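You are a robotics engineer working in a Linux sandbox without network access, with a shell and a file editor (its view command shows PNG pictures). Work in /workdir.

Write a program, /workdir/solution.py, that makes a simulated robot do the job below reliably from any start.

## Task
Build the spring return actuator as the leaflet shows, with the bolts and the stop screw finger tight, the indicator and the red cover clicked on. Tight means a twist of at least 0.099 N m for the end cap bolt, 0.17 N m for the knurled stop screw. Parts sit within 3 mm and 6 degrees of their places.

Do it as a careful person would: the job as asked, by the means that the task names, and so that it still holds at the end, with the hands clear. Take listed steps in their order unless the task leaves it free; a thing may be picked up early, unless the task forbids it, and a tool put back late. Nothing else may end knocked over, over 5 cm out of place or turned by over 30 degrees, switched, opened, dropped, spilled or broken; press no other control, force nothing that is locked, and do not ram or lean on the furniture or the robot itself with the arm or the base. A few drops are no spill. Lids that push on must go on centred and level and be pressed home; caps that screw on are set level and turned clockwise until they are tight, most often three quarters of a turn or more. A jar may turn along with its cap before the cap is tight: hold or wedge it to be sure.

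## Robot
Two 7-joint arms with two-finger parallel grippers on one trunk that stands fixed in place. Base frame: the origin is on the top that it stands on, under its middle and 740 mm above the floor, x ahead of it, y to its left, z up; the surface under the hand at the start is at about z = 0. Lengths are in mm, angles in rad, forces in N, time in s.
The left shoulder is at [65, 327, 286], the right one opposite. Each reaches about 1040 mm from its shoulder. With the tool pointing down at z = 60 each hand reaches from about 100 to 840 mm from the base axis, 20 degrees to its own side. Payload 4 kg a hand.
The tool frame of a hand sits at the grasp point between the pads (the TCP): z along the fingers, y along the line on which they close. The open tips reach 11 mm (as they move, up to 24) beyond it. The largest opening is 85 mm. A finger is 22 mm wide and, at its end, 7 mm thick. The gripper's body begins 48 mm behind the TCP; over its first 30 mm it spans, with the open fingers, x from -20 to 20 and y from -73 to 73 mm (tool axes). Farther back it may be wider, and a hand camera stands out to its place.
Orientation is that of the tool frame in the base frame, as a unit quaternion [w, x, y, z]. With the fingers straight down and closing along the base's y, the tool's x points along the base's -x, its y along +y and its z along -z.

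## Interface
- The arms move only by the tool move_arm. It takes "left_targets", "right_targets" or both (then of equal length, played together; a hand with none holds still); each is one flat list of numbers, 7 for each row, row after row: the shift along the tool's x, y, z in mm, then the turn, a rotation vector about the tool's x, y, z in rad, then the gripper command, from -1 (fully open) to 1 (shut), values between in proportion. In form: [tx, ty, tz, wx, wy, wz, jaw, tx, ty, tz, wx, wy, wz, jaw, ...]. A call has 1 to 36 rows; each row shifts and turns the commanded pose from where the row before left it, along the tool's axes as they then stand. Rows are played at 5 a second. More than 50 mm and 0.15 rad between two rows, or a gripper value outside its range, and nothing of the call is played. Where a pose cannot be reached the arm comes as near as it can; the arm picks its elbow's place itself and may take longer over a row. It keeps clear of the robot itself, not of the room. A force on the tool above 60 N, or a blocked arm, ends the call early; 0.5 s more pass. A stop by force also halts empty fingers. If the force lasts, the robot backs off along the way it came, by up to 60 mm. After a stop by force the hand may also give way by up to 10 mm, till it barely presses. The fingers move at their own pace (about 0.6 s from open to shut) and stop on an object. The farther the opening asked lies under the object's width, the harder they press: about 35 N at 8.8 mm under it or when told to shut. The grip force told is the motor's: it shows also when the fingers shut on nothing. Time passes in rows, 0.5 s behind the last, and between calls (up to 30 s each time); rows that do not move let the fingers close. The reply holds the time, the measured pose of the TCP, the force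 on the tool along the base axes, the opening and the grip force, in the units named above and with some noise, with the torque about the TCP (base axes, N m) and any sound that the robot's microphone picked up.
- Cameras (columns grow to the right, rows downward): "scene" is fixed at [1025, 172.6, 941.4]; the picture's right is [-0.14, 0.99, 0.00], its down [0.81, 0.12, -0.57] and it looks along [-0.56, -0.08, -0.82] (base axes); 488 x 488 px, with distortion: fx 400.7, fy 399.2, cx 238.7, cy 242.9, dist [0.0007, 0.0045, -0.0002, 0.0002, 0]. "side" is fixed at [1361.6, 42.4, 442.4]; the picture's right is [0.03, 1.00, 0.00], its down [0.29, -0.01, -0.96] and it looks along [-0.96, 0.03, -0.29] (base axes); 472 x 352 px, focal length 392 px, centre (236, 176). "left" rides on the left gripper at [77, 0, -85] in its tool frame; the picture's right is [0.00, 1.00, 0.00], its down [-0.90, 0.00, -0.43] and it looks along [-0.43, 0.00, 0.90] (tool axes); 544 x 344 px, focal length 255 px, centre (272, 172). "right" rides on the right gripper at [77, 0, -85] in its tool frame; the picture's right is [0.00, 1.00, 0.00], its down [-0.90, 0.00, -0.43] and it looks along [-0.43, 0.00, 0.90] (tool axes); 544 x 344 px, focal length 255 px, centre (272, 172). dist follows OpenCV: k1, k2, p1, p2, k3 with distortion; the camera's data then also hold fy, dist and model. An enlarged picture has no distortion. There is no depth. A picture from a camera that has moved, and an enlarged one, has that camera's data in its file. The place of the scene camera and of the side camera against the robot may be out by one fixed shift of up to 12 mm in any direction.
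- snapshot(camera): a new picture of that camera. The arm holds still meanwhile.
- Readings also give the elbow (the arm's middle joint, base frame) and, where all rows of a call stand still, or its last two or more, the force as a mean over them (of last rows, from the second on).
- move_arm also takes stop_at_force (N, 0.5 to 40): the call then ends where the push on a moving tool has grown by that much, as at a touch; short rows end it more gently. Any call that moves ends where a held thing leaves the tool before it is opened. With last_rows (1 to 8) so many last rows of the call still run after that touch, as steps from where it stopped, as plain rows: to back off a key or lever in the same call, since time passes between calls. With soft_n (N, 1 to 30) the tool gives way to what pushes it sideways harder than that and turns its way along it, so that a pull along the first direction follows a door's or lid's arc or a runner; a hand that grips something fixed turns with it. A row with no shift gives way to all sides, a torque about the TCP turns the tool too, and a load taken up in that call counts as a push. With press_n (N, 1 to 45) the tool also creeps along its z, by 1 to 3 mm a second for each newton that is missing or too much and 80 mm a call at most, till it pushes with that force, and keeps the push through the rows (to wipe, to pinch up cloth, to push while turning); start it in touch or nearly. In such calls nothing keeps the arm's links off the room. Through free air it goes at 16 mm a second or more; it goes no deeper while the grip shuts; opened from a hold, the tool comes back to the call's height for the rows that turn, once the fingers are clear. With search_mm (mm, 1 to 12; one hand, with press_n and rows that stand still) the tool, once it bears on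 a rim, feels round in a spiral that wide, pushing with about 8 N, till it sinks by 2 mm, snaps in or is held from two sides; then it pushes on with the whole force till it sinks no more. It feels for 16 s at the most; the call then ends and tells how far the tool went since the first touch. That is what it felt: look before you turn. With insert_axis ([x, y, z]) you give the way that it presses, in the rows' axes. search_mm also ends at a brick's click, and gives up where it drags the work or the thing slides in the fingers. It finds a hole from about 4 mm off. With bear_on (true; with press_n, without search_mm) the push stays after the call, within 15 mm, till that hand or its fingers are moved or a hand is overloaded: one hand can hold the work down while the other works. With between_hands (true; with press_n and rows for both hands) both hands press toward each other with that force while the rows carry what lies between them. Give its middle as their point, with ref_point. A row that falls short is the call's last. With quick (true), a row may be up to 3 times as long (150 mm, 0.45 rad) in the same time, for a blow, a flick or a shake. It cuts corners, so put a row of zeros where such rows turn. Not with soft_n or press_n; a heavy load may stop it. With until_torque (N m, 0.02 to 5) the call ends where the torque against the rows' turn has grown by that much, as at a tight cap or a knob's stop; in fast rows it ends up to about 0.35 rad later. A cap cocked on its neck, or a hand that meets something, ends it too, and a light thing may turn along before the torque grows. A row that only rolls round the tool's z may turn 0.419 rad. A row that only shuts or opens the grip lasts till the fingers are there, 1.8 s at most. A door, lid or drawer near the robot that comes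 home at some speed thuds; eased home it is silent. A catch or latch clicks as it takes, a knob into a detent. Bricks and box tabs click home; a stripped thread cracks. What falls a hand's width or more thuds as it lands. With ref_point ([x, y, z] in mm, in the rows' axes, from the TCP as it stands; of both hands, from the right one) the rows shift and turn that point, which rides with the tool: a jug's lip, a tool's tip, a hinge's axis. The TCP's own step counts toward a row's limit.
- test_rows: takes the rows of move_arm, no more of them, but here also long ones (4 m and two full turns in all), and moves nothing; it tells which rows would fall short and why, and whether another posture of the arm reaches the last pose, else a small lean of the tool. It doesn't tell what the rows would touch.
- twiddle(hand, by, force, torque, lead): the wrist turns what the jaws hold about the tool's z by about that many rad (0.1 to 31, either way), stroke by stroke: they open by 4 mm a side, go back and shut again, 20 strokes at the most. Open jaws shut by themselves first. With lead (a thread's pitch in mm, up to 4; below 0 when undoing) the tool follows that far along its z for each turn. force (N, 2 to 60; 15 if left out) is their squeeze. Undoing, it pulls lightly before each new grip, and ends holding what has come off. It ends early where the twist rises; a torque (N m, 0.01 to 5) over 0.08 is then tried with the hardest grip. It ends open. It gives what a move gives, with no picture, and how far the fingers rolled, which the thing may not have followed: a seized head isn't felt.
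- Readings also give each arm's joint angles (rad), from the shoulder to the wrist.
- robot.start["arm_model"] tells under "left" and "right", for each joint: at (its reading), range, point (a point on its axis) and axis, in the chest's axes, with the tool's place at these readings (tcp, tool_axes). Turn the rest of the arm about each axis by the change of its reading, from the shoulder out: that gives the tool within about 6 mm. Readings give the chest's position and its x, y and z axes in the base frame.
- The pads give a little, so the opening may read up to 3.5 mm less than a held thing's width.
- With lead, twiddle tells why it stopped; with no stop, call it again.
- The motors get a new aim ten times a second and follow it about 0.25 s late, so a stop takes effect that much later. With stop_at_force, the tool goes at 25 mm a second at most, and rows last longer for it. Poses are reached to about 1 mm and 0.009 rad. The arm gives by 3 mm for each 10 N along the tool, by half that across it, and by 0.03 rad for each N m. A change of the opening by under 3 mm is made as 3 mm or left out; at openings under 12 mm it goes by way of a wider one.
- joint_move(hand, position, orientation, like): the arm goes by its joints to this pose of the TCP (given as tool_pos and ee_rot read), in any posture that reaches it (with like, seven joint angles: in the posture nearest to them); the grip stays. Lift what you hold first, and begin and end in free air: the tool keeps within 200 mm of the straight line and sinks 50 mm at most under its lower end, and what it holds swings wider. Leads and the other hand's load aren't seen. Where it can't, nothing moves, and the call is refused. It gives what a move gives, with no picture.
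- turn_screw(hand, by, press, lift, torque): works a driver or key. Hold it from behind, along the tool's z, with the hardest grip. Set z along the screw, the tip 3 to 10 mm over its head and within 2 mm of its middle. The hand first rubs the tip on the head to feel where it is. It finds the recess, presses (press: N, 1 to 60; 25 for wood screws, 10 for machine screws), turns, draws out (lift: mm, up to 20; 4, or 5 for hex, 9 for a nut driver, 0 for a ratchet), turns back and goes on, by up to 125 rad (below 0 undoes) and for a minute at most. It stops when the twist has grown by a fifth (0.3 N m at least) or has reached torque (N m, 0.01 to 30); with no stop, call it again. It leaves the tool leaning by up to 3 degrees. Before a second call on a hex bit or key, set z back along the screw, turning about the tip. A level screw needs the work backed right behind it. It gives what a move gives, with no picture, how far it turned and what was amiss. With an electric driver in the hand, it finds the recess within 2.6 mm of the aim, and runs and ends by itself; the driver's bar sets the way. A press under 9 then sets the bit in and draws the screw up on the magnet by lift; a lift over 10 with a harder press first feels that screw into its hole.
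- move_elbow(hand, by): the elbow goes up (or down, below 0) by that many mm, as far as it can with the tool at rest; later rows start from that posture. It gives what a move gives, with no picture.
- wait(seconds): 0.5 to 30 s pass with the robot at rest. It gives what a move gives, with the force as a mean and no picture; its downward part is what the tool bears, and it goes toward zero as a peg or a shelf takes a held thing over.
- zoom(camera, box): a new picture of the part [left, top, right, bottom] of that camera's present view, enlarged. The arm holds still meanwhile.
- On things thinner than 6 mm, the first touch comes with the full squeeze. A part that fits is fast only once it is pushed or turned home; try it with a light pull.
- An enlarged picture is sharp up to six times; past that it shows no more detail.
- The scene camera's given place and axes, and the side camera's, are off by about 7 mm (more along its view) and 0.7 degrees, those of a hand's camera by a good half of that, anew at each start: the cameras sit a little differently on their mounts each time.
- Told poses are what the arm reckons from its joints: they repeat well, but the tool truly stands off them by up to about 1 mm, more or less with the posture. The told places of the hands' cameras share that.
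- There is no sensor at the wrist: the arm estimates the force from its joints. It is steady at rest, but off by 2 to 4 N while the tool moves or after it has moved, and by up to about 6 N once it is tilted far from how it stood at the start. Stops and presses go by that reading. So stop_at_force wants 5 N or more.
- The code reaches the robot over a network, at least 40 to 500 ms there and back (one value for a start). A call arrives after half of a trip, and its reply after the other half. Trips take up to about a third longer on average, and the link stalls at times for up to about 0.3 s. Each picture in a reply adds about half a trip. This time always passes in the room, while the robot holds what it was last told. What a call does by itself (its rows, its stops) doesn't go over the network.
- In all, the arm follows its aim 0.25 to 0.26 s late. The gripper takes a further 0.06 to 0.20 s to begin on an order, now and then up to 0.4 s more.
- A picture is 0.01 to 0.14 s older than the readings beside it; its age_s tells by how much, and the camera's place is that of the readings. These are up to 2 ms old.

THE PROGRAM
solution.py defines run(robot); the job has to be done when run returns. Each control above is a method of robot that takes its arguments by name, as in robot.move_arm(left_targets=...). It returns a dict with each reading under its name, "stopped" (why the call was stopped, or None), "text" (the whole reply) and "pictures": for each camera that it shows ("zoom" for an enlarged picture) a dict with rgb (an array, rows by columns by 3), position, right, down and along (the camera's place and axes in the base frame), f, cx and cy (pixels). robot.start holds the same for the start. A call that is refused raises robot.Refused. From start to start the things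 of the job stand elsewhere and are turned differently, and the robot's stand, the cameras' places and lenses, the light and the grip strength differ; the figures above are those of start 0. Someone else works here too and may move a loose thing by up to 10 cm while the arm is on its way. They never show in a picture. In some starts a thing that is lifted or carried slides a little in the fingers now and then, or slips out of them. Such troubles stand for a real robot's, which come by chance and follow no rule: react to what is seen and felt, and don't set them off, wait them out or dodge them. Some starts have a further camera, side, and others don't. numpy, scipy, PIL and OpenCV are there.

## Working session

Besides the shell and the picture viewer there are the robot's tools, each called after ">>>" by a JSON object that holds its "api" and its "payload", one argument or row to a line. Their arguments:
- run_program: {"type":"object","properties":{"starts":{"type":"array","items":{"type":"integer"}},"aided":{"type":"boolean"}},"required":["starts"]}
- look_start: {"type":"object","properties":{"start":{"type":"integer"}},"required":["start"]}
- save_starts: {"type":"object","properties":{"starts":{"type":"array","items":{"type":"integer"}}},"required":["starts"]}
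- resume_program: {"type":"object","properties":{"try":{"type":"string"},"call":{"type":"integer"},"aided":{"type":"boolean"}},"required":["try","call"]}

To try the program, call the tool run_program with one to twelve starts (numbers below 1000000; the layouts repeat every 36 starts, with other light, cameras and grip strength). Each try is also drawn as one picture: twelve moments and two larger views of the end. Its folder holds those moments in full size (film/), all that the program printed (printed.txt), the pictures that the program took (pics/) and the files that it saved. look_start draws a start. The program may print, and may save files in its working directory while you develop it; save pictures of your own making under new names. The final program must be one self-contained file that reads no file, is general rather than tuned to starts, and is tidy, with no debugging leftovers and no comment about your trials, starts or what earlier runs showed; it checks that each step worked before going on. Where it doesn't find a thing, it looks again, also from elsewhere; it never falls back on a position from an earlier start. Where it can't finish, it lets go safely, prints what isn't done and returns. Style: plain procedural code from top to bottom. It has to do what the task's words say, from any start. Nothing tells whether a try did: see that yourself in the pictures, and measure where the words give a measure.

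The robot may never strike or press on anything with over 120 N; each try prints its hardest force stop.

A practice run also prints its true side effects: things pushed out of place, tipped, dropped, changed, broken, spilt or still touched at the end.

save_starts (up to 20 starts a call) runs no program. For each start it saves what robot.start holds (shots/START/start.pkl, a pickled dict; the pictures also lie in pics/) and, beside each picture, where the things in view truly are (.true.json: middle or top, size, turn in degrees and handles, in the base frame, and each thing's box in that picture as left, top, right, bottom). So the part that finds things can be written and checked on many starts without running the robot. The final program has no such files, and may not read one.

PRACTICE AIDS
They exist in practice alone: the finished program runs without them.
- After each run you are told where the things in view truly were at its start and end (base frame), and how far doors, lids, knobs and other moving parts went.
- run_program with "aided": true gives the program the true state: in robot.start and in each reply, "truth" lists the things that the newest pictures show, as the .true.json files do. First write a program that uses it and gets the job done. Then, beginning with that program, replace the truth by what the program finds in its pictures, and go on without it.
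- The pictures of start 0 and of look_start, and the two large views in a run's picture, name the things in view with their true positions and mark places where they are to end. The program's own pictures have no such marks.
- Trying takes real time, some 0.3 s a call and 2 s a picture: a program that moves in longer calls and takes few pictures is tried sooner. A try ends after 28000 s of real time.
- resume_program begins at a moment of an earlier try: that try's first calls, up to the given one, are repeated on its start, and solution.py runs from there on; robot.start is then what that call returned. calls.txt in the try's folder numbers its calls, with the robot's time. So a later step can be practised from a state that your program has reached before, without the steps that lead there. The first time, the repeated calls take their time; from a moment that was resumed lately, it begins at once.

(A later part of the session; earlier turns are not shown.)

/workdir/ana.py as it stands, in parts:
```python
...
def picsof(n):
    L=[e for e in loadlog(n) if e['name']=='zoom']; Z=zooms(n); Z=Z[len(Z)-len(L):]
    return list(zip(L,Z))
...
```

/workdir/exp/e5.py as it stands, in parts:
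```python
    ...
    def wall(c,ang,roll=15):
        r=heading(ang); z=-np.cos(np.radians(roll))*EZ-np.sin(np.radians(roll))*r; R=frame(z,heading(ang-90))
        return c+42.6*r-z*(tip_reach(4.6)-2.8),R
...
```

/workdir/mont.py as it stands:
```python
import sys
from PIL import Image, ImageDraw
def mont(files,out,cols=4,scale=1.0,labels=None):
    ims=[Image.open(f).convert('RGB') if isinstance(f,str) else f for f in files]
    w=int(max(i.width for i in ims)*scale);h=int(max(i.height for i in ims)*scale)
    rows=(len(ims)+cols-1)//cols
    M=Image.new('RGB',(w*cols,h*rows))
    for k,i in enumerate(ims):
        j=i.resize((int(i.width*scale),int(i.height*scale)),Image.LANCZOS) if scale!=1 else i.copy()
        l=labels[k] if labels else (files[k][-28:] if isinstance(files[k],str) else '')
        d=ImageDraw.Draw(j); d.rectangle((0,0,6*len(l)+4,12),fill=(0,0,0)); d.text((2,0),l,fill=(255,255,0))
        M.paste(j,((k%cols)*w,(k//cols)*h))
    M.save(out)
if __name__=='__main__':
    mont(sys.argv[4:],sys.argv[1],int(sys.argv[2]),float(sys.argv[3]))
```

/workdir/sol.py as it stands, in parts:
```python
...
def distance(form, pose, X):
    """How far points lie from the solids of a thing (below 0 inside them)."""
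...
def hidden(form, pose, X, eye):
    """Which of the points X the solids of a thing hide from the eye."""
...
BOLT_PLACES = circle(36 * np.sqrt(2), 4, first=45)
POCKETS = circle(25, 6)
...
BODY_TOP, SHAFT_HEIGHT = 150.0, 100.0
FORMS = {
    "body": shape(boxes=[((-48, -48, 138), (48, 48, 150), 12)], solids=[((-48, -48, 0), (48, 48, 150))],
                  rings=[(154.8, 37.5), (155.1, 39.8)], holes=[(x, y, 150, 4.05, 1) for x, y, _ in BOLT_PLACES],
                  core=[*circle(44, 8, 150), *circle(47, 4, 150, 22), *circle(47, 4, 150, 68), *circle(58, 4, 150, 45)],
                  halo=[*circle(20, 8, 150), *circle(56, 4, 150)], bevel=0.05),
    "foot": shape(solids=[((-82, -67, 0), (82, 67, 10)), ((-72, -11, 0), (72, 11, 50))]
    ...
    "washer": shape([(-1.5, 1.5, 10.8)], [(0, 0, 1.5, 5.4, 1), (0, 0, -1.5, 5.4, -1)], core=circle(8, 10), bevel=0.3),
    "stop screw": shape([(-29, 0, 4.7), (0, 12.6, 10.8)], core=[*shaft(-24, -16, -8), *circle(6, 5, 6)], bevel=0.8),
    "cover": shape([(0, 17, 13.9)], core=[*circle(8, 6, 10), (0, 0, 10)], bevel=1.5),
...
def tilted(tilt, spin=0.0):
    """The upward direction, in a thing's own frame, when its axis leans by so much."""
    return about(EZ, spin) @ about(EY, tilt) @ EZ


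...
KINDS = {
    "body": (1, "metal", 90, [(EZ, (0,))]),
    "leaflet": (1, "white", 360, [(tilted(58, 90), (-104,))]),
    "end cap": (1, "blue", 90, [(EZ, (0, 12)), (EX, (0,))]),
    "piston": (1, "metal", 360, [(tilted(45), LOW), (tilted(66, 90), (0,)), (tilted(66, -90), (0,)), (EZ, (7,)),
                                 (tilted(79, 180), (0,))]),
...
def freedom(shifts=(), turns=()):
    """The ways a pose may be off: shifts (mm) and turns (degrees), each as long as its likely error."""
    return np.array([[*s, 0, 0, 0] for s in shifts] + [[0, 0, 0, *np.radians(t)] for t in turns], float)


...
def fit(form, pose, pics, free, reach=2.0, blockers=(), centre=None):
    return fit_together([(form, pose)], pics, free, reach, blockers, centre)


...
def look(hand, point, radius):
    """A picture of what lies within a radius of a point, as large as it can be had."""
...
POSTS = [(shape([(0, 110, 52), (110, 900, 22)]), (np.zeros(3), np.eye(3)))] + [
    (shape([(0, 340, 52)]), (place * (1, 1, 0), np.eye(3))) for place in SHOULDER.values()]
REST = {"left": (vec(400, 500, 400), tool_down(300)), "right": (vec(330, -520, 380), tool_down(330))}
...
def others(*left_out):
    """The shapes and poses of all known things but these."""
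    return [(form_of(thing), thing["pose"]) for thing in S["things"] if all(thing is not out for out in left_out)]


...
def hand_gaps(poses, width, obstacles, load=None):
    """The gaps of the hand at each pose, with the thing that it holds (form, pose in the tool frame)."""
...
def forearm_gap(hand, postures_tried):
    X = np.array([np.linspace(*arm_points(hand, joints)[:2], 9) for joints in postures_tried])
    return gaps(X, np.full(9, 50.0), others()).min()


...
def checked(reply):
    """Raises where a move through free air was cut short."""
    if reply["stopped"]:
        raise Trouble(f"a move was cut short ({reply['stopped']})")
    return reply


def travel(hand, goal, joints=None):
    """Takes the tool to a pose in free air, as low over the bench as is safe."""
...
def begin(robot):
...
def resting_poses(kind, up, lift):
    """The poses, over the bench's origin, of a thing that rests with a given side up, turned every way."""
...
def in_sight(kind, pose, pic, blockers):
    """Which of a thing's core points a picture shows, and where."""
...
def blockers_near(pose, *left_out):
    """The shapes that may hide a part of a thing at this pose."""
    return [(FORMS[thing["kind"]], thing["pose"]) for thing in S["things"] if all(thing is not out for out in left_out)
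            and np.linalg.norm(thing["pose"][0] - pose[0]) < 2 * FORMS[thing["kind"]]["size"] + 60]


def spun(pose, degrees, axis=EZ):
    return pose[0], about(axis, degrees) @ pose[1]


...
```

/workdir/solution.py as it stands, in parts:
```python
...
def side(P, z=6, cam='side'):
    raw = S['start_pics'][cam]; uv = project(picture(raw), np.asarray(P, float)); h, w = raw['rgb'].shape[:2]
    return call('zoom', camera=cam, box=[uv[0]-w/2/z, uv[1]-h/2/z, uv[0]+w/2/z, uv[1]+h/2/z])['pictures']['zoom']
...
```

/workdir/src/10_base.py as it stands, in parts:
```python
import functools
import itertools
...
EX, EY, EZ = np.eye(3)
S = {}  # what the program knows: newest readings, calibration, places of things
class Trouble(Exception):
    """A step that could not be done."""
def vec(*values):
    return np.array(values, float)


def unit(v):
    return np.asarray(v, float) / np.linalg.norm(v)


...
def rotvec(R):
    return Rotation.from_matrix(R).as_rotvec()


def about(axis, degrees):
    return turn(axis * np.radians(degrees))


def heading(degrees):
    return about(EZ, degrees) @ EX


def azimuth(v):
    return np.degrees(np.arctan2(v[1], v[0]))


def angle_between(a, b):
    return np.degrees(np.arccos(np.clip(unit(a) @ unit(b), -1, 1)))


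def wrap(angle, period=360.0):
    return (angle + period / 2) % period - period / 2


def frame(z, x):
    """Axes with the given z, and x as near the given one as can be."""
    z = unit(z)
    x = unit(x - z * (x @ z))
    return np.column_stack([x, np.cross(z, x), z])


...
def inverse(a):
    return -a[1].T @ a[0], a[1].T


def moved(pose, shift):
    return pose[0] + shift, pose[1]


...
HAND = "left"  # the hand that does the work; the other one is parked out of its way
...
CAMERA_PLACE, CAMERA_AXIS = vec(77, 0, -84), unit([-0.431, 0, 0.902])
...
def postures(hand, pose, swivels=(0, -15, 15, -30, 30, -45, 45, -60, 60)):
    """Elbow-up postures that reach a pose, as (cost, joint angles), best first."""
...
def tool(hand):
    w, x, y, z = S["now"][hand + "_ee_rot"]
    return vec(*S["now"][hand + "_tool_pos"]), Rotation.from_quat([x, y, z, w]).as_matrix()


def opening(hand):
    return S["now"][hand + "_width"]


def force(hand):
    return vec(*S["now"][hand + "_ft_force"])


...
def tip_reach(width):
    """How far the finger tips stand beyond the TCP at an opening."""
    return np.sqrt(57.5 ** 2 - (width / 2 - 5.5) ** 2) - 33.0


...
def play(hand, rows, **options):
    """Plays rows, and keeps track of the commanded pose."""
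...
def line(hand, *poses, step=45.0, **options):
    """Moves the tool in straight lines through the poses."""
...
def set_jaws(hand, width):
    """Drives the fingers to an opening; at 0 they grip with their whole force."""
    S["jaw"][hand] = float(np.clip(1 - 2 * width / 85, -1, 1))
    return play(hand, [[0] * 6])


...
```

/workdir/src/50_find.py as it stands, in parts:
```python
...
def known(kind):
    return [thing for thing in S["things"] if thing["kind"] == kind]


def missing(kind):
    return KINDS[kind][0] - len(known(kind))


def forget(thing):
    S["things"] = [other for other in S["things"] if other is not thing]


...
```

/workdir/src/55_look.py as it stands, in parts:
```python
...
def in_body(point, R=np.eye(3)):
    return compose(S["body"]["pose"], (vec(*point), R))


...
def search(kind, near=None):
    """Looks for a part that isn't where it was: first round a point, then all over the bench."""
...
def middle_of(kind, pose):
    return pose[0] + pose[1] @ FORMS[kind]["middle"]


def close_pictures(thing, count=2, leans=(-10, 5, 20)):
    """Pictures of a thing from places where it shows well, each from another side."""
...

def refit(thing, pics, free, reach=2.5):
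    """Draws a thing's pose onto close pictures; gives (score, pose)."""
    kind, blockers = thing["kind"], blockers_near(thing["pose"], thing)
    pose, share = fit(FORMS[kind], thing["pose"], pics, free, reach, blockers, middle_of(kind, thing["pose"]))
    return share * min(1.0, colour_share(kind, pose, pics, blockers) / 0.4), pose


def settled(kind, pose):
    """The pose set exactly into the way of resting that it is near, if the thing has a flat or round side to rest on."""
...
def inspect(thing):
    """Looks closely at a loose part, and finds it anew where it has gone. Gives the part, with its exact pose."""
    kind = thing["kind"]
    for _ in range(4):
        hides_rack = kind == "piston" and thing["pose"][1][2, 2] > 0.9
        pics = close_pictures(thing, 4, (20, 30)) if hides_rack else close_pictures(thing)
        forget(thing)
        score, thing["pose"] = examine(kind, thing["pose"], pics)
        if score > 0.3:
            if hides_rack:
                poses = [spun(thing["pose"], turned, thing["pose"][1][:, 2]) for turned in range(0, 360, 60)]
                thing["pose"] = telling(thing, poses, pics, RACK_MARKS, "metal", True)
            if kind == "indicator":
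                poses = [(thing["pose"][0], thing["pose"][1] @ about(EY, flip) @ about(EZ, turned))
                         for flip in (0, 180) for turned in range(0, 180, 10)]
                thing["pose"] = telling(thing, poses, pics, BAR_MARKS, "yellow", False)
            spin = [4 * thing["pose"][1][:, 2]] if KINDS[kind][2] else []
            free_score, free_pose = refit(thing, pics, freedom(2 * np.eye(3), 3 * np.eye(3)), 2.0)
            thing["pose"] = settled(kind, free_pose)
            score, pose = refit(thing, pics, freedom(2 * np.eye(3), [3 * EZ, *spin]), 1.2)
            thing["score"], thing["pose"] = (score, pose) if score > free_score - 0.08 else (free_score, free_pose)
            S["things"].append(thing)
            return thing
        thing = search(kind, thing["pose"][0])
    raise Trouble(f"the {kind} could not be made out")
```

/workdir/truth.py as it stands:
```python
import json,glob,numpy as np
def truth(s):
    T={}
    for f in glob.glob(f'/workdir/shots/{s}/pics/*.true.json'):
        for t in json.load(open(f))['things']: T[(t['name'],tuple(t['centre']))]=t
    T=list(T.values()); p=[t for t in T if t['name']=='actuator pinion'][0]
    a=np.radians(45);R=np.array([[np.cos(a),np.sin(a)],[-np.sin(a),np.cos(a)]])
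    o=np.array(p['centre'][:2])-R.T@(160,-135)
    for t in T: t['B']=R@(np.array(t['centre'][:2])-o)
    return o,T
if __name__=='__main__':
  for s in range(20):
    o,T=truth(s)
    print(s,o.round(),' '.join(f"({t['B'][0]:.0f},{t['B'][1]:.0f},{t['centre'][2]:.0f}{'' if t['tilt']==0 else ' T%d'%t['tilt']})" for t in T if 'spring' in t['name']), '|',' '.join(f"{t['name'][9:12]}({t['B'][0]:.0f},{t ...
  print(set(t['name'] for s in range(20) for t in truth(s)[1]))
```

```bash
cd /workdir && sed -i 's/^import functools/import collections\nimport functools/' src/10_base.py && cat > src/60_grasp.py <<'E'


# ---------------------------------------------------------------- taking and putting down

# How each part is handled. It is gripped across a width that it has over a stretch of its axis, the fingers reaching
# down to one of its lows. It first meets the assembly at entry mm from its place and is let go short mm from it,
# after a push of so many newtons. Its turn about its axis is right every key degrees; 0 stands for any.
Job = collections.namedtuple("Job", "width stretch lows entry short push key")
JOBS = {
    "pinion": Job(17.6, (18, 51), (22.5,), 94, 14, 0, 0),
    "bush": Job(33.4, (0.5, 11), (1.9,), 40, 0, 30, 0),
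    "collar": Job(29.4, (-4, 4), (-3.1,), 18, 0, 30, 0),
    "indicator": Job(37.4, (-8, 8), (-7,), 10, 0, 42, 180),
    "piston": Job(16, (0, 16), (2,), 71, 0, 25, 360),
    "spring": Job(15.6, (-19, 19), (8, 2, -4), 32, 0, 0, 0),
    "seal": Job(4.6, (-2.3, 2.3), (-2.8,), 32, 5.5, 0, 0),
    "end cap": Job(29.6, (36, 52), (38.5,), 28, 0, 30, 90),
    "bolt": Job(13, (0, 10), (1.5, -4), 50, 7.4, 0, 0),
    "washer": Job(21.6, (-1.5, 1.5), (-1,), 3, 1, 0, 0),
    "stop screw": Job(21.6, (0, 12.6), (1.5, -3.5), 29, 9, 0, 0),
    "cover": Job(27.8, (0, 17), (7, 3), 13, 0, 42, 0),
}
TWO_WAY = ("collar", "spring", "washer", "seal")  # the same from both ends
SPINS = range(0, 360, 15)
STEEPEST = 56  # degrees by which the hand may lean


def hold_pose(kind, tilt, past, low, flip, spin):
    """The tool's pose in a part's frame: tilted off the axis, its tips past it and its lowest corner at low."""
    R = about(EY, tilt) @ frame(-EZ, heading(flip))
    tip = vec(-past, 0, low + 11 * np.sin(np.radians(tilt)))
    if kind == "seal":
        R, tip = about(EX, -15) @ R, vec(0, FORMS[kind]["tube"][0] - 0.7, low)
    return compose((np.zeros(3), about(EZ, spin)), (tip - R[:, 2] * tip_reach(JOBS[kind].width), R))


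def hold_sorts(kind, anywhere):
    """The ways to grip a part, but for the spin about its axis, as (cost, way): by how well the pads bear on it."""
    job, sorts = JOBS[kind], []
    if kind == "seal":
        return [(0.0, (0, 0, job.lows[0], flip)) for flip in (0, 180)]
    z = np.linspace(*job.stretch, 40)
    lows = (*job.lows, job.stretch[0] - 6, job.stretch[0] - 14) if anywhere else job.lows
    for tilt, past, low in itertools.product((0, 10, 20, 30, 40, 50, 60, 70, 75, 80, 90, 110, 130), (-2, 0, 3, 5, 8), lows):
        sine, cosine = np.sin(np.radians(tilt)), np.cos(np.radians(tilt))
        above = z - low - 11 * sine
        depth, aside = past * sine + above * cosine, past * cosine - above * sine
        bearing = np.mean(np.clip(depth / 5, 0, 1) * np.clip((11 - np.abs(aside)) / 2, 0, 1)) * (z[-1] - z[0])
        sorts.append((bearing, (past * cosine / 8) ** 2 + 0.3 * lows.index(low), (tilt, past, low)))
    ample = min(max(sort[0] for sort in sorts), 18 if kind == "pinion" else 9)
    return [(cost + 8 * max(0, 1 - bearing / ample) ** 2, (*way, flip))
            for bearing, cost, way in sorts if bearing > 0.4 * ample for flip in (0, 180)]


def backed(pose, by):
    """A tool pose drawn back along its fingers."""
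    return moved(pose, -by * pose[1][:, 2])


def crowding(poses, width, obstacles):
    """A cost for how little room the hand has at these poses."""
    gap = hand_gaps(poses, width, obstacles).min(0)
    things, posts = gap[:-len(POSTS)], gap[-len(POSTS):]
    if things.min() < 0.7 or posts.min() < 8:
        return np.inf
    return np.sum((np.maximum(0, 7 - things) / 5) ** 2) + np.sum((np.maximum(0, 35 - posts) / 12) ** 2)


def stance(poses):
    """A cost for the arm's posture at the first of these poses and for its lean there, and its joint angles."""
    found = postures(HAND, poses[0])
    if not found or not all(postures(HAND, pose) for pose in poses[1:]) or forearm_gap(HAND, [found[0][1]]) < 5:
        return np.inf, None
    return 0.5 * found[0][0] + (angle_between(poses[0][1][:, 2], -EZ) / 35) ** 2, found[0][1]


def best_delivery(thing, hold, goals, out):
    """The cheapest of the goals for a part in a given hold, as (cost, tool pose, joint angles)."""
    best, tried = (np.inf, None, None), []
    for pose in (compose(goal, hold) for goal in goals):
        if angle_between(pose[1][:, 2], -EZ) < STEEPEST:
            tried.append((*stance([pose, moved(pose, out(JOBS[thing["kind"]].entry + 20))]), pose))
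    for cost, joints, pose in sorted(tried, key=lambda entry: entry[0]):
        if cost < best[0]:
            poses = [moved(pose, out(2)), backed(moved(pose, out(2)), 15), backed(pose, 45), moved(pose, out(25))]
            cost += crowding(poses, JOBS[thing["kind"]].width + 7, others(thing))
            best = min(best, (cost, pose, joints), key=lambda entry: entry[0])
    return best


def best_approach(thing, pose):
    """The cost of gripping a part at a tool pose, with the opening to come in with and the joint angles."""
    width, (cost, joints) = JOBS[thing["kind"]].width, stance([pose, backed(pose, 80), moved(pose, 50 * EZ)])
    if cost < np.inf:
        cost += crowding([pose, moved(pose, 15 * EZ), moved(pose, 50 * EZ)], width, others(thing)) / 2
    if cost == np.inf:
        return cost, None, None
    X = FORMS[thing["kind"]]["core"] @ thing["pose"][1].T + thing["pose"][0]
    eye = compose(backed(pose, 25), (CAMERA_PLACE, np.eye(3)))[0]
    cost += 2 * np.any([hidden(*blocker, X, eye) for blocker in others(thing)], axis=0).mean()
    way = [backed(pose, by) for by in (0, 12, 30, 55, 80)]
    tight, spare = min((crowding(way, width + spare, others()) + (14 - spare) / 10, spare) for spare in (14, 8))
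    return cost + tight, width + spare, joints


def plan_grasp(thing, goals, out, anywhere=False):
    """The best grip for taking a part to one of the goals, which it nears from the side that out(mm) leads to.

    Gives the part's pose, the tool's pose in its frame, the opening to come in with and the goal; or None.
    """
    kind, job, (place, R) = thing["kind"], JOBS[thing["kind"]], thing["pose"]
    ends = [R, R @ about(EX, 180)] if kind in TWO_WAY else [R]
    if not KINDS[kind][2]:
        ends = [frame(end[:, 2], EZ if abs(end[2, 2]) < 0.99 else S["body"]["pose"][1][:, 0]) for end in ends]
    options = []
    for (cost, way), end, spin in itertools.product(hold_sorts(kind, anywhere), ends, SPINS):
        sine, cosine = np.sin(np.radians(way[0])), np.cos(np.radians(way[0]))
        upward = sine * (end[2, 0] * np.cos(np.radians(spin)) + end[2, 1] * np.sin(np.radians(spin))) + cosine * end[2, 2]
        lean = np.degrees(np.arccos(np.clip(upward, -1, 1)))
        if lean < STEEPEST:
            off_flats = (wrap(spin - 30, 60) / 12) ** 2 if kind == "bolt" else 0
            options.append((cost + off_flats + (lean / 35) ** 2, cost + off_flats, way, end, spin))
    best, deliveries = (np.inf, None), {}
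    for least, cost, way, end, spin in sorted(options, key=lambda option: option[0]):
        if least > min(best[0], 12):
            break
        key = (*way, spin % job.key if job.key else 0)
        if key not in deliveries:
            deliveries[key] = best_delivery(thing, hold_pose(kind, *key), goals, out)
        delivery, there, far_joints = deliveries[key]
        if least + delivery < best[0]:
            hold = hold_pose(kind, *way, spin)
            approach, width, joints = best_approach(thing, compose((place, end), hold))
            if approach < np.inf:
                cost += approach + delivery + 0.2 * np.abs(joints - far_joints).max()
                grasp = {"pose": (place, end), "hold": hold, "opening": width, "goal": compose(there, inverse(hold))}
                best = min(best, (cost, dict(grasp, cost=cost, way=(*way, spin))), key=lambda entry: entry[0])
    return best[1]


def centred(kind, hold):
    """A part's pose in the tool frame once the closing fingers have drawn it to their middle."""
    place, R = inverse(hold)
    if kind == "seal":
        return place - EY * (place[1] - np.sign(place[1]) * FORMS[kind]["tube"][0] * np.cos(np.radians(15))
                             - 0 * R[1, 2]), R
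    gripped = np.mean(JOBS[kind].stretch) * EZ
    level = frame(R[:, 2] * (1, 0, 1), R[:, 0])
    return (place + R @ gripped) * (1, 0, 1) - level @ gripped, level


def holding():
    """Whether the fingers stand as wide as the part that they should hold."""
    return S["held"] is not None and -3.8 < opening(HAND) - JOBS[S["held"]["kind"]].width < 3


def held_pose():
    return compose(tool(HAND), S["held"]["in_hand"])


def seen_in_hand(reach):
    """The held part's pose in the tool frame as the camera shows it, with a score."""
    thing, (_, R) = S["held"], tool(HAND)
    kind, pose = thing["kind"], compose(held_pose(), thing["bias"])
    pic = look(middle_of(kind, pose), FORMS[kind]["radius"] + 10)
    down, _, across = frame(R[:, 1], -EZ).T[[0, 2, 1]]
    free = freedom([3 * down, 0.5 * across], [4 * R[:, 1]] + [3 * pose[1][:, 2]] * bool(JOBS[kind].key))
    pads = tool(HAND)[0] + R[:, 2] * (tip_reach(opening(HAND)) - 6)
    pose, share = fit(FORMS[kind], pose, [pic], free, reach, blockers_near(pose), pads)
    return compose(inverse(tool(HAND)), pose), share


def check_hold():
    """Makes sure that the part is still held, and allows for it if it has slid in the fingers."""
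    thing = S["held"]
    if not holding():
        raise Trouble(f"the {thing['kind']} is no longer in the fingers")
    seen, share = seen_in_hand(3.0)
    seen = compose(seen, inverse(thing["bias"]))
    slide = compose(inverse(thing["in_hand"]), seen)
    note("slide", thing["kind"], slide[0], np.degrees(rotvec(slide[1])), round(share, 2), round(thing["share"], 2))


def still_there(thing, pics):
    """Sets a part's place by the pictures taken on the way down to it; raises where they don't show it there."""
    kind, blockers = thing["kind"], blockers_near(thing["pose"], thing)
    pics = [pic for pic in pics if in_sight(kind, thing["pose"], pic, blockers)[0].mean() > 0.3]
    if pics:
        _, pose = refit(thing, pics, freedom([2 * EX, 2 * EY], [2 * EZ]), 2.0)
        score = refit(dict(thing, pose=pose), pics[-1:], freedom([0.3 * EX, 0.3 * EY]), 1.0, thing)[0]
        note("hover", kind, pose[0] - thing["pose"][0], round(score, 2), round(thing["score"], 2))
        if score < 0.45 * thing["score"] or np.linalg.norm(middle_of(kind, pose) - middle_of(kind, thing["pose"])) > 4:
            raise Trouble(f"the {kind} is not where it was")
        thing["pose"] = pose


def come_down(thing, hold, width):
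    """Brings the open fingers round a part, looking at it on the way."""
    set_jaws(HAND, width)
    travel(HAND, backed(compose(thing["pose"], hold), 80))
    pics = []
    for back in (80, 25):
        if back < 80:
            checked(line(HAND, backed(compose(thing["pose"], hold), back), step=20))
        pics.append(look(middle_of(thing["kind"], thing["pose"]), FORMS[thing["kind"]]["radius"] + 10))
        still_there(thing, pics)
    pose = compose(thing["pose"], hold)
    line(HAND, backed(pose, 18), pose, step=5, stop_at_force=10)
    if np.linalg.norm(tool(HAND)[0] - pose[0]) > 3:
        raise Trouble(f"the fingers met something on their way to the {thing['kind']}")


def take(thing, grasp):
    """Grips a part and lifts it."""
    thing["pose"] = grasp["pose"]
    come_down(thing, grasp["hold"], grasp["opening"])
    set_jaws(HAND, 0)
    thing["in_hand"] = centred(thing["kind"], compose(inverse(thing["pose"]), tool(HAND)))
    thing["bias"], S["held"] = (np.zeros(3), np.eye(3)), thing
    if not holding():
        S["held"] = None
        set_jaws(HAND, grasp["opening"])
        raise Trouble(f"the fingers did not close on the {thing['kind']}")
    forget(thing)
    seen, thing["share"] = seen_in_hand(1.5)
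    thing["bias"] = compose(inverse(thing["in_hand"]), seen)
    note("bias", thing["kind"], thing["bias"][0], np.degrees(rotvec(thing["bias"][1])), opening(HAND))
    checked(line(HAND, moved(S["aim"][HAND], 20 * EZ), moved(S["aim"][HAND], 50 * EZ), step=15))


def let_go():
    """Opens the fingers, draws them back, and counts the part among the things that stand about."""
    thing = S["held"]
    thing["pose"], S["held"] = held_pose(), None
    S["things"].append(thing)
    set_jaws(HAND, JOBS[thing["kind"]].width + 7)
    line(HAND, backed(S["aim"][HAND], 20), backed(S["aim"][HAND], 45), step=15)


def put_down(pose):
    """Lowers the held part on to the bench, or a holder, at a pose and lets go of it."""
    there = compose(pose, inverse(S["held"]["in_hand"]))
    travel(HAND, moved(there, 45 * EZ))
    checked(line(HAND, moved(there, 15 * EZ)))
    line(HAND, moved(there, -3 * EZ), step=3, stop_at_force=6)
    let_go()


def free_spots(thing):
    """Places on the bench among the holders where there is most room for a part."""
    anchors = [other["pose"][0] for other in S["things"] if other["kind"] == "foot" or KINDS[other["kind"]][1] == "dark"]
    spots = np.array([a + (b - a) * share for a, b in itertools.combinations(anchors, 2)
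                      for share in np.arange(0.2, 0.85, 0.1)]) * (1, 1, 0) + S["bench"] * EZ
    room = np.min([distance(form, pose, spots + 3 * EZ) - 0.3 * (form["size"] > 100) * 100
                   for form, pose in others(thing) + POSTS], axis=0)
    chosen = []
    for spot in spots[np.argsort(-room)]:
        if all(np.linalg.norm(spot - other) > 60 for other in chosen):
            chosen.append(spot)
    return chosen[:3]


def set_up(thing):
    """Puts a part that can't be gripped for its job down elsewhere, lying as it is best taken or else on its side."""
    kind = thing["kind"]
    for up, spot in itertools.product((KINDS[kind][3][0][0], EX), free_spots(thing)):
        rest = resting_poses(kind, up, 0)[0]
        goals = [(spot * (1, 1, 0) + rest[0], about(EZ, yaw) @ rest[1] @ about(EZ, spin))
                 for yaw in range(0, 360, 30) for spin in ((0,) if KINDS[kind][2] or abs(up[2]) > 0.99 else (0, 90, 180, 270))]
        grasp = plan_grasp(thing, goals, lambda by: by * EZ, anywhere=True)
        if grasp:
            take(thing, grasp)
            return put_down(grasp["goal"])
    raise Trouble(f"the {kind} can't be gripped where it lies")
E
cat > src/70_steps.py <<'E'


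# ---------------------------------------------------------------- the assembly

SIDEWAYS = frame(-EY, EX)
HOMES = {"pinion": ((0, -15, SHAFT_HEIGHT), SIDEWAYS), "bush": ((0, -47.5, SHAFT_HEIGHT), SIDEWAYS),
         "collar": ((0, -62.3, SHAFT_HEIGHT), SIDEWAYS), "indicator": ((0, -74, SHAFT_HEIGHT), SIDEWAYS),
         "piston": ((0, 0, 150), np.eye(3)), "seal": ((0, 0, 152.3), np.eye(3)), "end cap": ((0, 0, 154), np.eye(3)),
         "washer": ((0, 0, 205.7), np.eye(3)), "stop screw": ((0, 0, 207.2), np.eye(3)),
         "cover": ((0, 0, 207.5), np.eye(3))}
THREADS = {"bolt": (1.25, 0.18), "stop screw": (1.5, 0.3)}  # pitch (mm), and the twist they are taken to (N m)
CLICKING = ("indicator", "cover")
# Where the finger tips can push a part that has stopped short: on the end at this z, with this opening.
PUSHED = {"pinion": (61, 0), "bush": (11, 21), "collar": (4, 21), "indicator": (8, 0), "piston": (16, 0),
          "end cap": (52, 18), "cover": (17, 0)}


def along(home, by):
    return moved(home, by * home[1][:, 2])


def way_out(pose, home):
    """How far a part at this pose still stands out of its place."""
    return (pose[0] - home[0]) @ home[1][:, 2]


def press(axis, newtons, **options):
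    rows = [[0] * 6] * 8
    return play(HAND, rows, press_n=newtons, insert_axis=(S["aim"][HAND][1].T @ -axis).tolist(), **options)


def insert(home):
    """Brings the held part into its place, as far as the fingers can follow, and lets go."""
    thing, axis = S["held"], home[1][:, 2]
    job = JOBS[thing["kind"]]

    def carrying(out):
        return compose(along(home, out), inverse(thing["in_hand"]))

    def left():
        return way_out(held_pose(), home) - job.short

    for attempt in range(3):
        travel(HAND, carrying(job.entry + 20))
        check_hold()
        checked(line(HAND, carrying(job.entry + 7)))
        line(HAND, carrying(job.short - (0 if thing["kind"] in ("pinion", "seal") else 3)), step=4, stop_at_force=9)
        note("guarded", thing["kind"], round(left(), 1), S["now"]["stopped"])
        if holding() and (job.push or left() > 2):
            press(axis, max(job.push, 10), search_mm=3 + attempt)
            note("pressed", round(left(), 1), S["heard"], S["now"]["stopped"])
        if not holding():
            raise Trouble(f"the {thing['kind']} left the fingers")
        if left() < 2.5:
            return let_go()
        line(HAND, moved(S["aim"][HAND], axis * (job.entry + 15 - left() - job.short)), step=10)
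    raise Trouble(f"the {thing['kind']} did not go in")


def measure(thing, home):
    """Looks at a part in the assembly; gives how far it stands out of its place, or None if it isn't in line with it."""
    kind, axis = thing["kind"], home[1][:, 2]
    pics = close_pictures(thing)
    across = [home[1][:, 0], home[1][:, 1]]
    free = freedom([2 * axis, *(0.5 * way for way in across)], [*across, 2 * axis][:2 + bool(KINDS[kind][2])])
    expected = way_out(thing["pose"], home)
    found = []
    for out in sorted(np.arange(0, JOBS[kind].entry + 4, 3.0) + expected % 3, key=lambda out: abs(out - expected)):
        found.append(refit(dict(thing, pose=along(home, out)), pics, free, 2.0, thing))
        if found[-1][0] > 0.45:
            break
    score, pose = max(found, key=lambda entry: entry[0])
    off = compose(inverse(home), pose)
    note("measured", kind, off[0], np.degrees(rotvec(off[1])), round(score, 2), len(found))
    if score < 0.25 or np.hypot(*off[0][:2]) > 2.5 or np.degrees(np.linalg.norm(rotvec(off[1]))) > 20:
        return None
    thing["pose"], thing["score"] = pose, score
    return off[0][2]


def push_home(thing, home):
    """Pushes on the end of a part with the finger tips."""
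    kind, axis = thing["kind"], home[1][:, 2]
    end, width = PUSHED[kind]
    out, options = way_out(thing["pose"], home), []
    for tilt, flip, spin in itertools.product((0, 70), (0, 180), SPINS):
        R = home[1] @ about(EZ, spin) @ about(EY, tilt) @ frame(-EZ, heading(flip))
        edge = 11 * np.sign(R[:, 0] @ axis) * R[:, 0] * (tilt > 0)
        pose = along(home, end)[0] + edge - R[:, 2] * tip_reach(width), R
        if angle_between(R[:, 2], -EZ) < 25:
            options.append((stance([pose])[0] + crowding([moved(pose, 3 * axis)], width, others(thing)), pose))
    cost, pose = min(options, key=lambda option: option[0])
    set_jaws(HAND, width)
    travel(HAND, moved(pose, (out + 15) * axis))
    line(HAND, moved(pose, -3 * axis), step=4, stop_at_force=12)
    note("pushed", (tool(HAND)[0] - pose[0]) @ axis, cost)
    press(axis, 45 if kind in CLICKING else 25)
    note("pushed on", (tool(HAND)[0] - pose[0]) @ axis, S["heard"], force(HAND))
    thing["pose"] = along(home, max(0, (tool(HAND)[0] - pose[0]) @ axis))
    line(HAND, moved(S["aim"][HAND], 20 * axis), step=10)


def seat(thing, home):
    """Checks that a part that was let go is in its place, and pushes it there if need be; False if it isn't there."""
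    kind = thing["kind"]
    for _ in range(3):
        out = measure(thing, home)
        if out is None:
            return False
        if out < (JOBS[kind].short + 2.5 if kind in THREADS else 1.8) and (kind not in CLICKING or S["heard"]):
            return True
        if kind not in PUSHED:
            return False
        push_home(thing, home)
    out = measure(thing, home)
    return out is not None and out < 2.5


def next_loose(kind):
    """The loose part of a kind to take next: awkward ones first, while there is most room for the hand."""
    loose = [thing for thing in known(kind) if not thing["fitted"]]
    if not loose:
        return search(kind)
    return min(loose, key=lambda thing: abs(thing["pose"][1][2, 2]) * 1000
               + min(distance(*post, thing["pose"][0]) for post in POSTS))


def make_safe():
    """After a step has gone wrong: draws the hand back and puts down what it still holds."""
    thing = S["held"]
    if holding():
        set_jaws(HAND, 0)
    if holding():
        put_down(thing["pose"])
    elif thing:
        thing["pose"], S["held"] = held_pose(), None
        thing["lost"] = True
    line(HAND, backed(S["aim"][HAND], 30), step=15)


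def assemble(kind, home):
    """Takes a part of a kind and fits it at a place; gives the part."""
    step = JOBS[kind].key or 15
    goals = [along(spun(home, spin, home[1][:, 2]), JOBS[kind].short) for spin in range(0, 360, step)]
    thing = None
    for _ in range(8):
        try:
            if thing is not None and thing.get("lost"):
                thing = search(kind, thing["pose"][0])
            thing = inspect(thing or next_loose(kind))
            grasp = plan_grasp(thing, goals, lambda by: by * home[1][:, 2])
            note("grasp", kind, grasp and (grasp["way"], round(grasp["cost"], 1), grasp["opening"]))
            if grasp is None:
                set_up(thing)
                continue
            place = along(grasp["goal"], -JOBS[kind].short)
            take(thing, grasp)
            S["heard"] = ""
            insert(place)
            if seat(thing, place):
                thing["fitted"], thing["home"] = True, place
                return thing
            forget(thing)
            thing["lost"] = True
        except (Trouble, S["robot"].Refused) as trouble:
            print(f"Trying again: {trouble}.")
            make_safe()
    raise Trouble(f"the {kind} could not be fitted")


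def tighten(thing):
    """Turns a bolt or screw that stands in its hole until it is down and tight."""
    kind, home = thing["kind"], thing["home"]
    pitch, torque = THREADS[kind]
    for _ in range(3):
        thing["pose"] = thing["pose"][0], frame(EZ, thing["pose"][1][:, 0])
        holds = [hold_pose(kind, 0, 0, 2.5, 0, spin) for spin in range(30, 390, 60)]
        hold = min(holds, key=lambda hold: stance([compose(thing["pose"], hold)])[0])
        come_down(thing, hold, JOBS[kind].width + 12)
        set_jaws(HAND, 0)
        line(HAND, moved(S["aim"][HAND], -3 * EZ), step=3, stop_at_force=6)
        lowest, tight = compose(home, hold)[0][2] - 2, False
        for _ in range(12):
            reply = call("twiddle", hand=HAND, by=31, force=15, torque=torque, lead=pitch)
            note("twiddled", tool(HAND)[0][2] - lowest - 2, reply["text"].splitlines()[-3:])
            tight = "torque" in (reply["stopped"] or "")
            if reply["stopped"] or tool(HAND)[0][2] < lowest:
                break
        S["aim"][HAND], S["jaw"][HAND] = tool(HAND), 1 - 2 * opening(HAND) / 85
        thing["pose"] = along(home, max(0, tool(HAND)[0][2] - lowest - 2))
        line(HAND, backed(S["aim"][HAND], 45), step=15)
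        out = measure(thing, home)
        if tight and out is not None and out < 1.5:
            return
    raise Trouble(f"the {kind} did not come tight")


def build(done):
    """The leaflet's steps in their order; each is added to the list when it is done."""
    survey()
    for kind in ("pinion", "bush", "collar", "indicator", "piston"):
        piston = assemble(kind, in_body(*HOMES[kind]))
        done.append(kind)
    pockets = in_body((0, 0, 163))[0], frame(EZ, piston["pose"][1][:, 0])
    for k in (0, 2, 4, 1, 3, 5):
        assemble("spring", compose(pockets, (POCKETS[k], np.eye(3))))
    done.append("springs")
    assemble("seal", (in_body(*HOMES["seal"])[0], pockets[1]))
    done.append("seal")
    cap = assemble("end cap", in_body(*HOMES["end cap"]))
    done.append("end cap")
    holes = in_body((0, 0, 190))[0], frame(EZ, cap["pose"][1][:, 0])
    bolts = [assemble("bolt", compose(holes, (BOLT_PLACES[k], np.eye(3)))) for k in (0, 2, 1, 3)]
    for bolt in bolts:
        tighten(bolt)
    done.append("bolts")
    assemble("washer", in_body(*HOMES["washer"]))
    done.append("washer")
    tighten(assemble("stop screw", in_body(*HOMES["stop screw"])))
    done.append("stop screw")
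    assemble("cover", in_body(*HOMES["cover"]))
    done.append("cover")


STEPS = ("pinion", "bush", "collar", "indicator", "piston", "springs", "seal", "end cap", "bolts", "washer",
         "stop screw", "cover")


def run(robot):
    begin(robot)
    done = []
    try:
        build(done)
    except (Trouble, robot.Refused) as trouble:
        print(f"Stopped: {trouble}.")
    try:
        if S["held"]:
            make_safe()
        travel(HAND, REST[HAND])
    except (Trouble, robot.Refused) as trouble:
        print(f"The hand could not be parked: {trouble}.")
    left = [step for step in STEPS if step not in done]
    print("Not done: " + ", ".join(left) + "." if left else "The actuator is built.")
E
python3 - <<'E'
p='/workdir/src/55_look.py'; s=open(p).read()
s=s.replace('''def refit(thing, pics, free, reach=2.5):
    """Draws a thing's pose onto close pictures; gives (score, pose)."""
    kind, blockers = thing["kind"], blockers_near(thing["pose"], thing)
    pose, share = fit(FORMS[kind], thing["pose"], pics, free, reach, blockers, middle_of(kind, thing["pose"]))
''','''def refit(thing, pose, pics, free, reach):
    """Draws a pose of a thing onto close pictures; gives (score, pose)."""
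    kind, blockers = thing["kind"], blockers_near(pose, thing)
    pose, share = fit(FORMS[kind], pose, pics, free, reach, blockers, middle_of(kind, pose))
''')
s=s.replace('''refit(thing, pics, freedom(2 * np.eye(3), 3 * np.eye(3)), 2.0)
            thing["pose"] = settled(kind, free_pose)
            score, pose = refit(thing, pics, freedom(2 * np.eye(3), [3 * EZ, *spin]), 1.2)
''','''refit(thing, thing["pose"], pics, freedom(2 * np.eye(3), 3 * np.eye(3)), 2.0)
            score, pose = refit(thing, settled(kind, free_pose), pics, freedom(2 * np.eye(3), [3 * EZ, *spin]), 1.2)
''')
s=s.replace('''            S["things"].append(thing)
            return thing
''','''            S["things"].append(thing)
            note("inspected", kind, thing["pose"], round(score, 2), round(free_score, 2))
            return thing
''')
open(p,'w').write(s)
p='/workdir/src/60_grasp.py'; s=open(p).read()
s=s.replace('refit(thing, pics, freedom([2 * EX, 2 * EY], [2 * EZ]), 2.0)','refit(thing, thing["pose"], pics, freedom([2 * EX, 2 * EY], [2 * EZ]), 2.0)')
s=s.replace('refit(dict(thing, pose=pose), pics[-1:], freedom([0.3 * EX, 0.3 * EY]), 1.0, thing)','refit(thing, pose, pics[-1:], freedom([0.3 * EX, 0.3 * EY]), 1.0)')
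s=s.replace('''        return place - EY * (place[1] - np.sign(place[1]) * FORMS[kind]["tube"][0] * np.cos(np.radians(15))
                             - 0 * R[1, 2]), R
''','''        wall = place + R @ (FORMS[kind]["tube"][0] * unit(hold[0] * (1, 1, 0)))
        return place - wall[1] * EY, R
''')
open(p,'w').write(s)
p='/workdir/src/70_steps.py'; s=open(p).read()
s=s.replace('refit(dict(thing, pose=along(home, out)), pics, free, 2.0, thing)','refit(thing, along(home, out), pics, free, 2.0)')
open(p,'w').write(s)
E
cat > exp/dev.py <<'E'

# ================= dev only
import pickle, time, sys, traceback
np.set_printoptions(precision=2, suppress=True, linewidth=250)
_call = call
LOG = []
SNAP = []
def call(name, **a):
    r = _call(name, **a)
    n = S['ncall'] = S.get('ncall', 0) + 1
    LOG.append(dict(n=n, name=name, args=a, text=r.get('text'), stopped=r.get('stopped'), truth=r.get('truth'),
                    held=S['held'] and (S['held']['kind'], S['held'].get('in_hand')),
                    now={k: v for k, v in S['now'].items() if k not in ('arm_model', 'text', 'truth')}))
    t = [l for l in r['text'].split('\n') if l.startswith('heard')]
    if t or (r['stopped'] and 'as much as was asked' not in r['stopped'] and 'it sank' not in r['stopped'] and name != 'twiddle'):
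        print(f'   !! [{n}]', name, t, r['stopped'])
    return r
def dump():
    pickle.dump(LOG, open('log.pkl', 'wb')); pickle.dump(SNAP, open('snap.pkl', 'wb'))
def state():
    return pickle.dumps({k: v for k, v in S.items() if k not in ('robot', 'now')})
def show(x):
    if isinstance(x, tuple) and len(x) == 2 and getattr(x[1], 'shape', 0) == (3, 3):
        p, R = compose(inverse(S['body']['pose']), x)
        return f"B{p} T{angle_between(R[:,2],EZ):.1f} z@{azimuth(R[:,2]):.0f} x@{azimuth(R[:,0]):.1f}"
    if isinstance(x, float): return f'{x:.2f}'
    if isinstance(x, str) and len(x) > 60: return x[:10] + '..' + x[30:60]
    return str(x)
def note(*a):
    SNAP.append((S.get('ncall', 0), a[0], state()))
    print(f"[{S.get('ncall',0)} t={S['now']['clock']:.0f}]", *map(show, a))
_survey = survey
def survey():
    _survey()
    print('body', S['body']['pose'][0], azimuth(S['body']['pose'][1][:, 0]), S['camera_error'], 'gain', S['gain'])
    print('; '.join(f"{t['kind']} {np.round(compose(inverse(S['body']['pose']), t['pose'])[0]).astype(int).tolist()}" for t in S['things']))
    note('surveyed', 'missing', [k for k in KINDS if missing(k)])
_run = run
def run(robot):
    t0 = time.time()
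    try: _run(robot)
    except Exception: traceback.print_exc(file=sys.stdout)
    finally:
        print('real', round(time.time() - t0), 'cpu', round(time.process_time())); dump()
E
cat > exp/notw.py <<'E'
def tighten(thing): pass
E
cat > mk.sh <<'E'
#!/bin/bash
# mk.sh exp/file.py : dev build ; mk.sh : final build (note() lines dropped)
cd /workdir
if [ -z "$1" ]; then cat src/*.py | grep -v '^ *note(' > solution.py; else cat src/*.py exp/dev.py "$@" > solution.py; fi
(cat src/*.py; echo "def note(*a): pass") > sol.py
python3 -c "import ast;ast.parse(open('solution.py').read())"
E
./mk.sh exp/notw.py
cat > tp.py <<'E'
"offline planner test on synthetic worlds from the truth"
from ana import *
from truth import truth
import sys,time
def world(s):
    o,T=truth(s); S.clear(); B=(vec(*o,0),about(EZ,45)); S.update(body=dict(kind='body',pose=B),bench=0.0,held=None)
    S['things']=[S['body'],dict(kind='foot',pose=B)]
    def add(k,p,R=np.eye(3)): S['things'].append(dict(kind=k,pose=in_body(p,R),fitted=False))
    for k,p in (('tray',(242,-135,0)),('rack',(243,55,0)),('spring plate',(-300,-110,0)),('seal plate',(-300,20,0)),('piston holder',(-168,-119,0)),('washer stand',(200,-17,0))): add(k,p)
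    add('leaflet',(190,270,130),frame(vec(0,-.85,.53),EX))
    for k,p in (('pinion',(160,-135,19)),('bush',(218,-129,22.7)),('collar',(270,-135,20.7)),('indicator',(324,-135,24.7))): add(k,p,SIDEWAYS)
    add('seal',(-300,20,17.3)); add('washer',(200,-17,15.5))
    for k in range(4): add('bolt',(148+46*k,55,54))
    add('cover',(190,-240,0)); add('stop screw',(380,-60,10.8),frame(heading(37*s),EZ))
    for t in T:
        c=vec(*t['B'],t['centre'][2]); yaw=t['yaw']-45
        if 'spring' in t['name']: add('spring',c,about(EZ,yaw)@about(EY,t['tilt']))
        if 'end cap' in t['name'] and 'actuator' in t['name']: add('end cap',c*(1,1,0),about(EZ,yaw))
        if 'piston' in t['name']:
            up=tilted(45) if t['tilt']==45 else tilted(66,90) if t['tilt']==66 else tilted(t['tilt'])
            R=about(EZ,yaw)@frame(up,EX+0.01*EY if up[2]>.99 else EZ).T; p=c+R[:,2]*25
            if t['tilt']>40: p[2]=(10 if s==10 else 0)-(FORMS['piston']['corners']@up).min()
            add('piston',p,R)
def homes():
    for k in ("pinion", "bush", "collar", "indicator", "piston"): yield k,in_body(*HOMES[k])
    for k in (0,2,4,1,3,5): yield 'spring',in_body(POCKETS[k]+163*EZ)
    for k in ('seal','end cap'): yield k,in_body(*HOMES[k])
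    for k in (0,2,1,3): yield 'bolt',in_body(BOLT_PLACES[k]+190*EZ)
    for k in ('washer','stop screw','cover'): yield k,in_body(*HOMES[k])
if __name__=='__main__':
  for s in map(int,sys.argv[2:]):
    world(s); print('START',s)
    for kind,home in homes():
        th=next_loose(kind); t=time.time()
        if sys.argv[1]=='all' or kind in sys.argv[1]:
            goals=[along(spun(home,sp,home[1][:,2]),JOBS[kind].short) for sp in range(0,360,JOBS[kind].key or 15)]
            g=plan_grasp(th,goals,lambda by:by*home[1][:,2])
            if g:
                P=compose(g['pose'],g['hold']); Q=compose(g['goal'],g['hold'])
                print(f"  {kind:10} at {th['pose'][0].round()} {g['way']} cost {g['cost']:.1f} open+{g['opening']-JOBS[kind].width:.0f} pick az{azimuth(P[1][:,0])%360:.0f} T{angle_between(P[1][:,2],-EZ):.0f} place az{azimuth(Q[1][:,0])%360:.0f} T{angle_between(Q[1][:,2],-EZ):.0f} {time.time()-t:.1f}s")
            else: print(f"  {kind:10} at {th['pose'][0].round()} NONE {time.time()-t:.1f}s")
        th['pose'],th['fitted']=home,True
E
OMP_NUM_THREADS=1 timeout 500 python3 tp.py all 0
```

```text
START 0
  pinion     at [573. 219.  19.] (80, 5, 22.5, 180, 0) cost 0.5 open+14 pick az315 T10 place az315 T10 0.7s
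  bush       at [610. 264.  23.] (80, 5, 1.9, 180, 15) cost 2.4 open+14 pick az318 T18 place az315 T10 1.5s
  collar     at [651. 297.  21.] (90, 5, -3.1, 180, 15) cost 2.3 open+14 pick az315 T15 place az315 T0 1.3s
  indicator  at [689. 335.  25.] (90, 5, -7, 180, 90) cost 0.2 open+14 pick az315 T0 place az315 T0 0.2s
  piston     at [334.  34.  76.] (0, 0, 2, 0, 195) cost 1.2 open+14 pick az268 T0 place az240 T0 12.7s
  spring     at [182. 138.  19.] (20, 0, 2, 0, 270) cost 1.1 open+14 pick az315 T20 place az345 T20 8.9s
  spring     at [211.  93.  19.] (10, 0, 2, 0, 270) cost 0.6 open+14 pick az315 T10 place az345 T10 10.7s
  spring     at [ 274. -160.   19.] (0, 0, 8, 0, 0) cost 0.1 open+14 pick az45 T0 place az45 T0 1.7s
  spring     at [ 358. -152.   19.] (0, 0, 8, 0, 255) cost 1.5 open+14 pick az300 T0 place az15 T0 14.3s
  spring     at [381. -96.  19.] (0, 0, 8, 0, 210) cost 1.5 open+14 pick az255 T0 place az315 T0 15.5s
  spring     at [442.  43.  19.] (0, 0, 8, 0, 0) cost 1.4 open+14 pick az45 T0 place az75 T0 17.3s
  seal       at [138.   3.  17.] NONE 0.4s
  end cap    at [497. 115.   0.] (0, 0, 38.5, 0, 135) cost 0.4 open+14 pick az97 T0 place az90 T0 7.6s
  bolt       at [430. 345.  54.] (0, 0, -4, 0, 30) cost 0.5 open+14 pick az75 T0 place az45 T0 2.4s
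  bolt       at [463. 377.  54.] (0, 0, -4, 0, 30) cost 0.5 open+14 pick az75 T0 place az45 T0 2.4s
  bolt       at [495. 410.  54.] (0, 0, -4, 0, 210) cost 0.5 open+14 pick az255 T0 place az240 T0 2.3s
  bolt       at [528. 442.  54.] (0, 0, -4, 0, 30) cost 0.5 open+14 pick az75 T0 place az45 T0 2.3s
  washer     at [518. 331.  16.] NONE 0.0s
  stop screw at [676. 428.  11.] NONE 1.5s
  cover      at [668. 166.   0.] (0, 0, 7, 0, 0) cost 0.4 open+14 pick az45 T0 place az60 T0 6.2s
```

```bash
cd /workdir && head -12 runs/010*/printed.txt | cut -c1-200; python3 - <<'E'
from ana import *
import os
L=picsof(10)
for i,(e,f) in enumerate(L[:16]): print(i,e['n'],e['args']['camera'],e['now']['left_width'],os.path.basename(f))
if os.path.exists('v/a.png'): os.remove('v/a.png')
mont([Image.open(L[i][1]) for i in (4,5,6,7,10,11)],'v/a.png',3,1.3)
E
```

```text
   seal [-300.35   20.53   16.97] z [0. 0. 1.] yaw 0.0 0.89
[7] down t=324.3 B=[-251.96   20.1    38.2 ] F=[1.2  1.48 0.2 ] w=16.1 None
[9] grip t=325.8 B=[-251.96   20.52   38.  ] F=[1.2  1.34 0.5 ] w=5.3 None
   held seal [  0.94  -0.1  220.51] z [0.04 0.01 1.  ] yaw -0.0 0.62
[16]   z=165.8 got 166.1 t=333.4 B=[ 41.99  23.84 187.  ] F=[-0.99 -0.   -1.3 ] w=5.3 None
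[17]   z=161.7 got 161.9 t=334.5 B=[ 41.99  23.99 182.8 ] F=[ 0.35  1.06 -2.2 ] w=5.3 None
[18]   z=157.5 got 158.3 t=335.6 B=[ 41.92  24.2  179.2 ] F=[-0.28 -0.85 -0.5 ] w=5.3 None
[21] open t=337.4 B=[ 41.99  24.13 179.1 ] F=[ 0.07 -1.34 -2.1 ] w=10.1 None
   seal [  0.43  -0.02 152.5 ] z [0.   0.01 1.  ] yaw -0.0 0.5
   end cap [  32.78 -154.67    0.05] z [0. 0. 1.] yaw -83.4 0.7
[39] down t=359.7 B=[  32.94 -154.49   62.7 ] F=[ 0.71 -0.42 -1.7 ] w=43.9 None
[40] grip t=360.9 B=[  32.65 -154.77   62.6 ] F=[ 1.06 -1.63 -2.1 ] w=28.8 None
0 5 left 16.1 254_zoom.png
1 8 left 16.1 258_zoom.png
2 10 left 5.3 260_zoom.png
3 13 left 5.3 263_zoom.png
4 14 side 5.3 264_zoom.png
5 19 side 5.3 269_zoom.png
6 20 left 5.3 270_zoom.png
7 22 side 10.1 272_zoom.png
8 24 left 10.1 274_zoom.png
9 25 side 10.1 275_zoom.png
10 29 side 30.0 280_zoom.png
11 31 side 30.0 282_zoom.png
12 33 side 85.2 284_zoom.png
13 36 left 43.9 287_zoom.png
14 38 left 43.9 289_zoom.png
15 43 left 28.8 295_zoom.png
```

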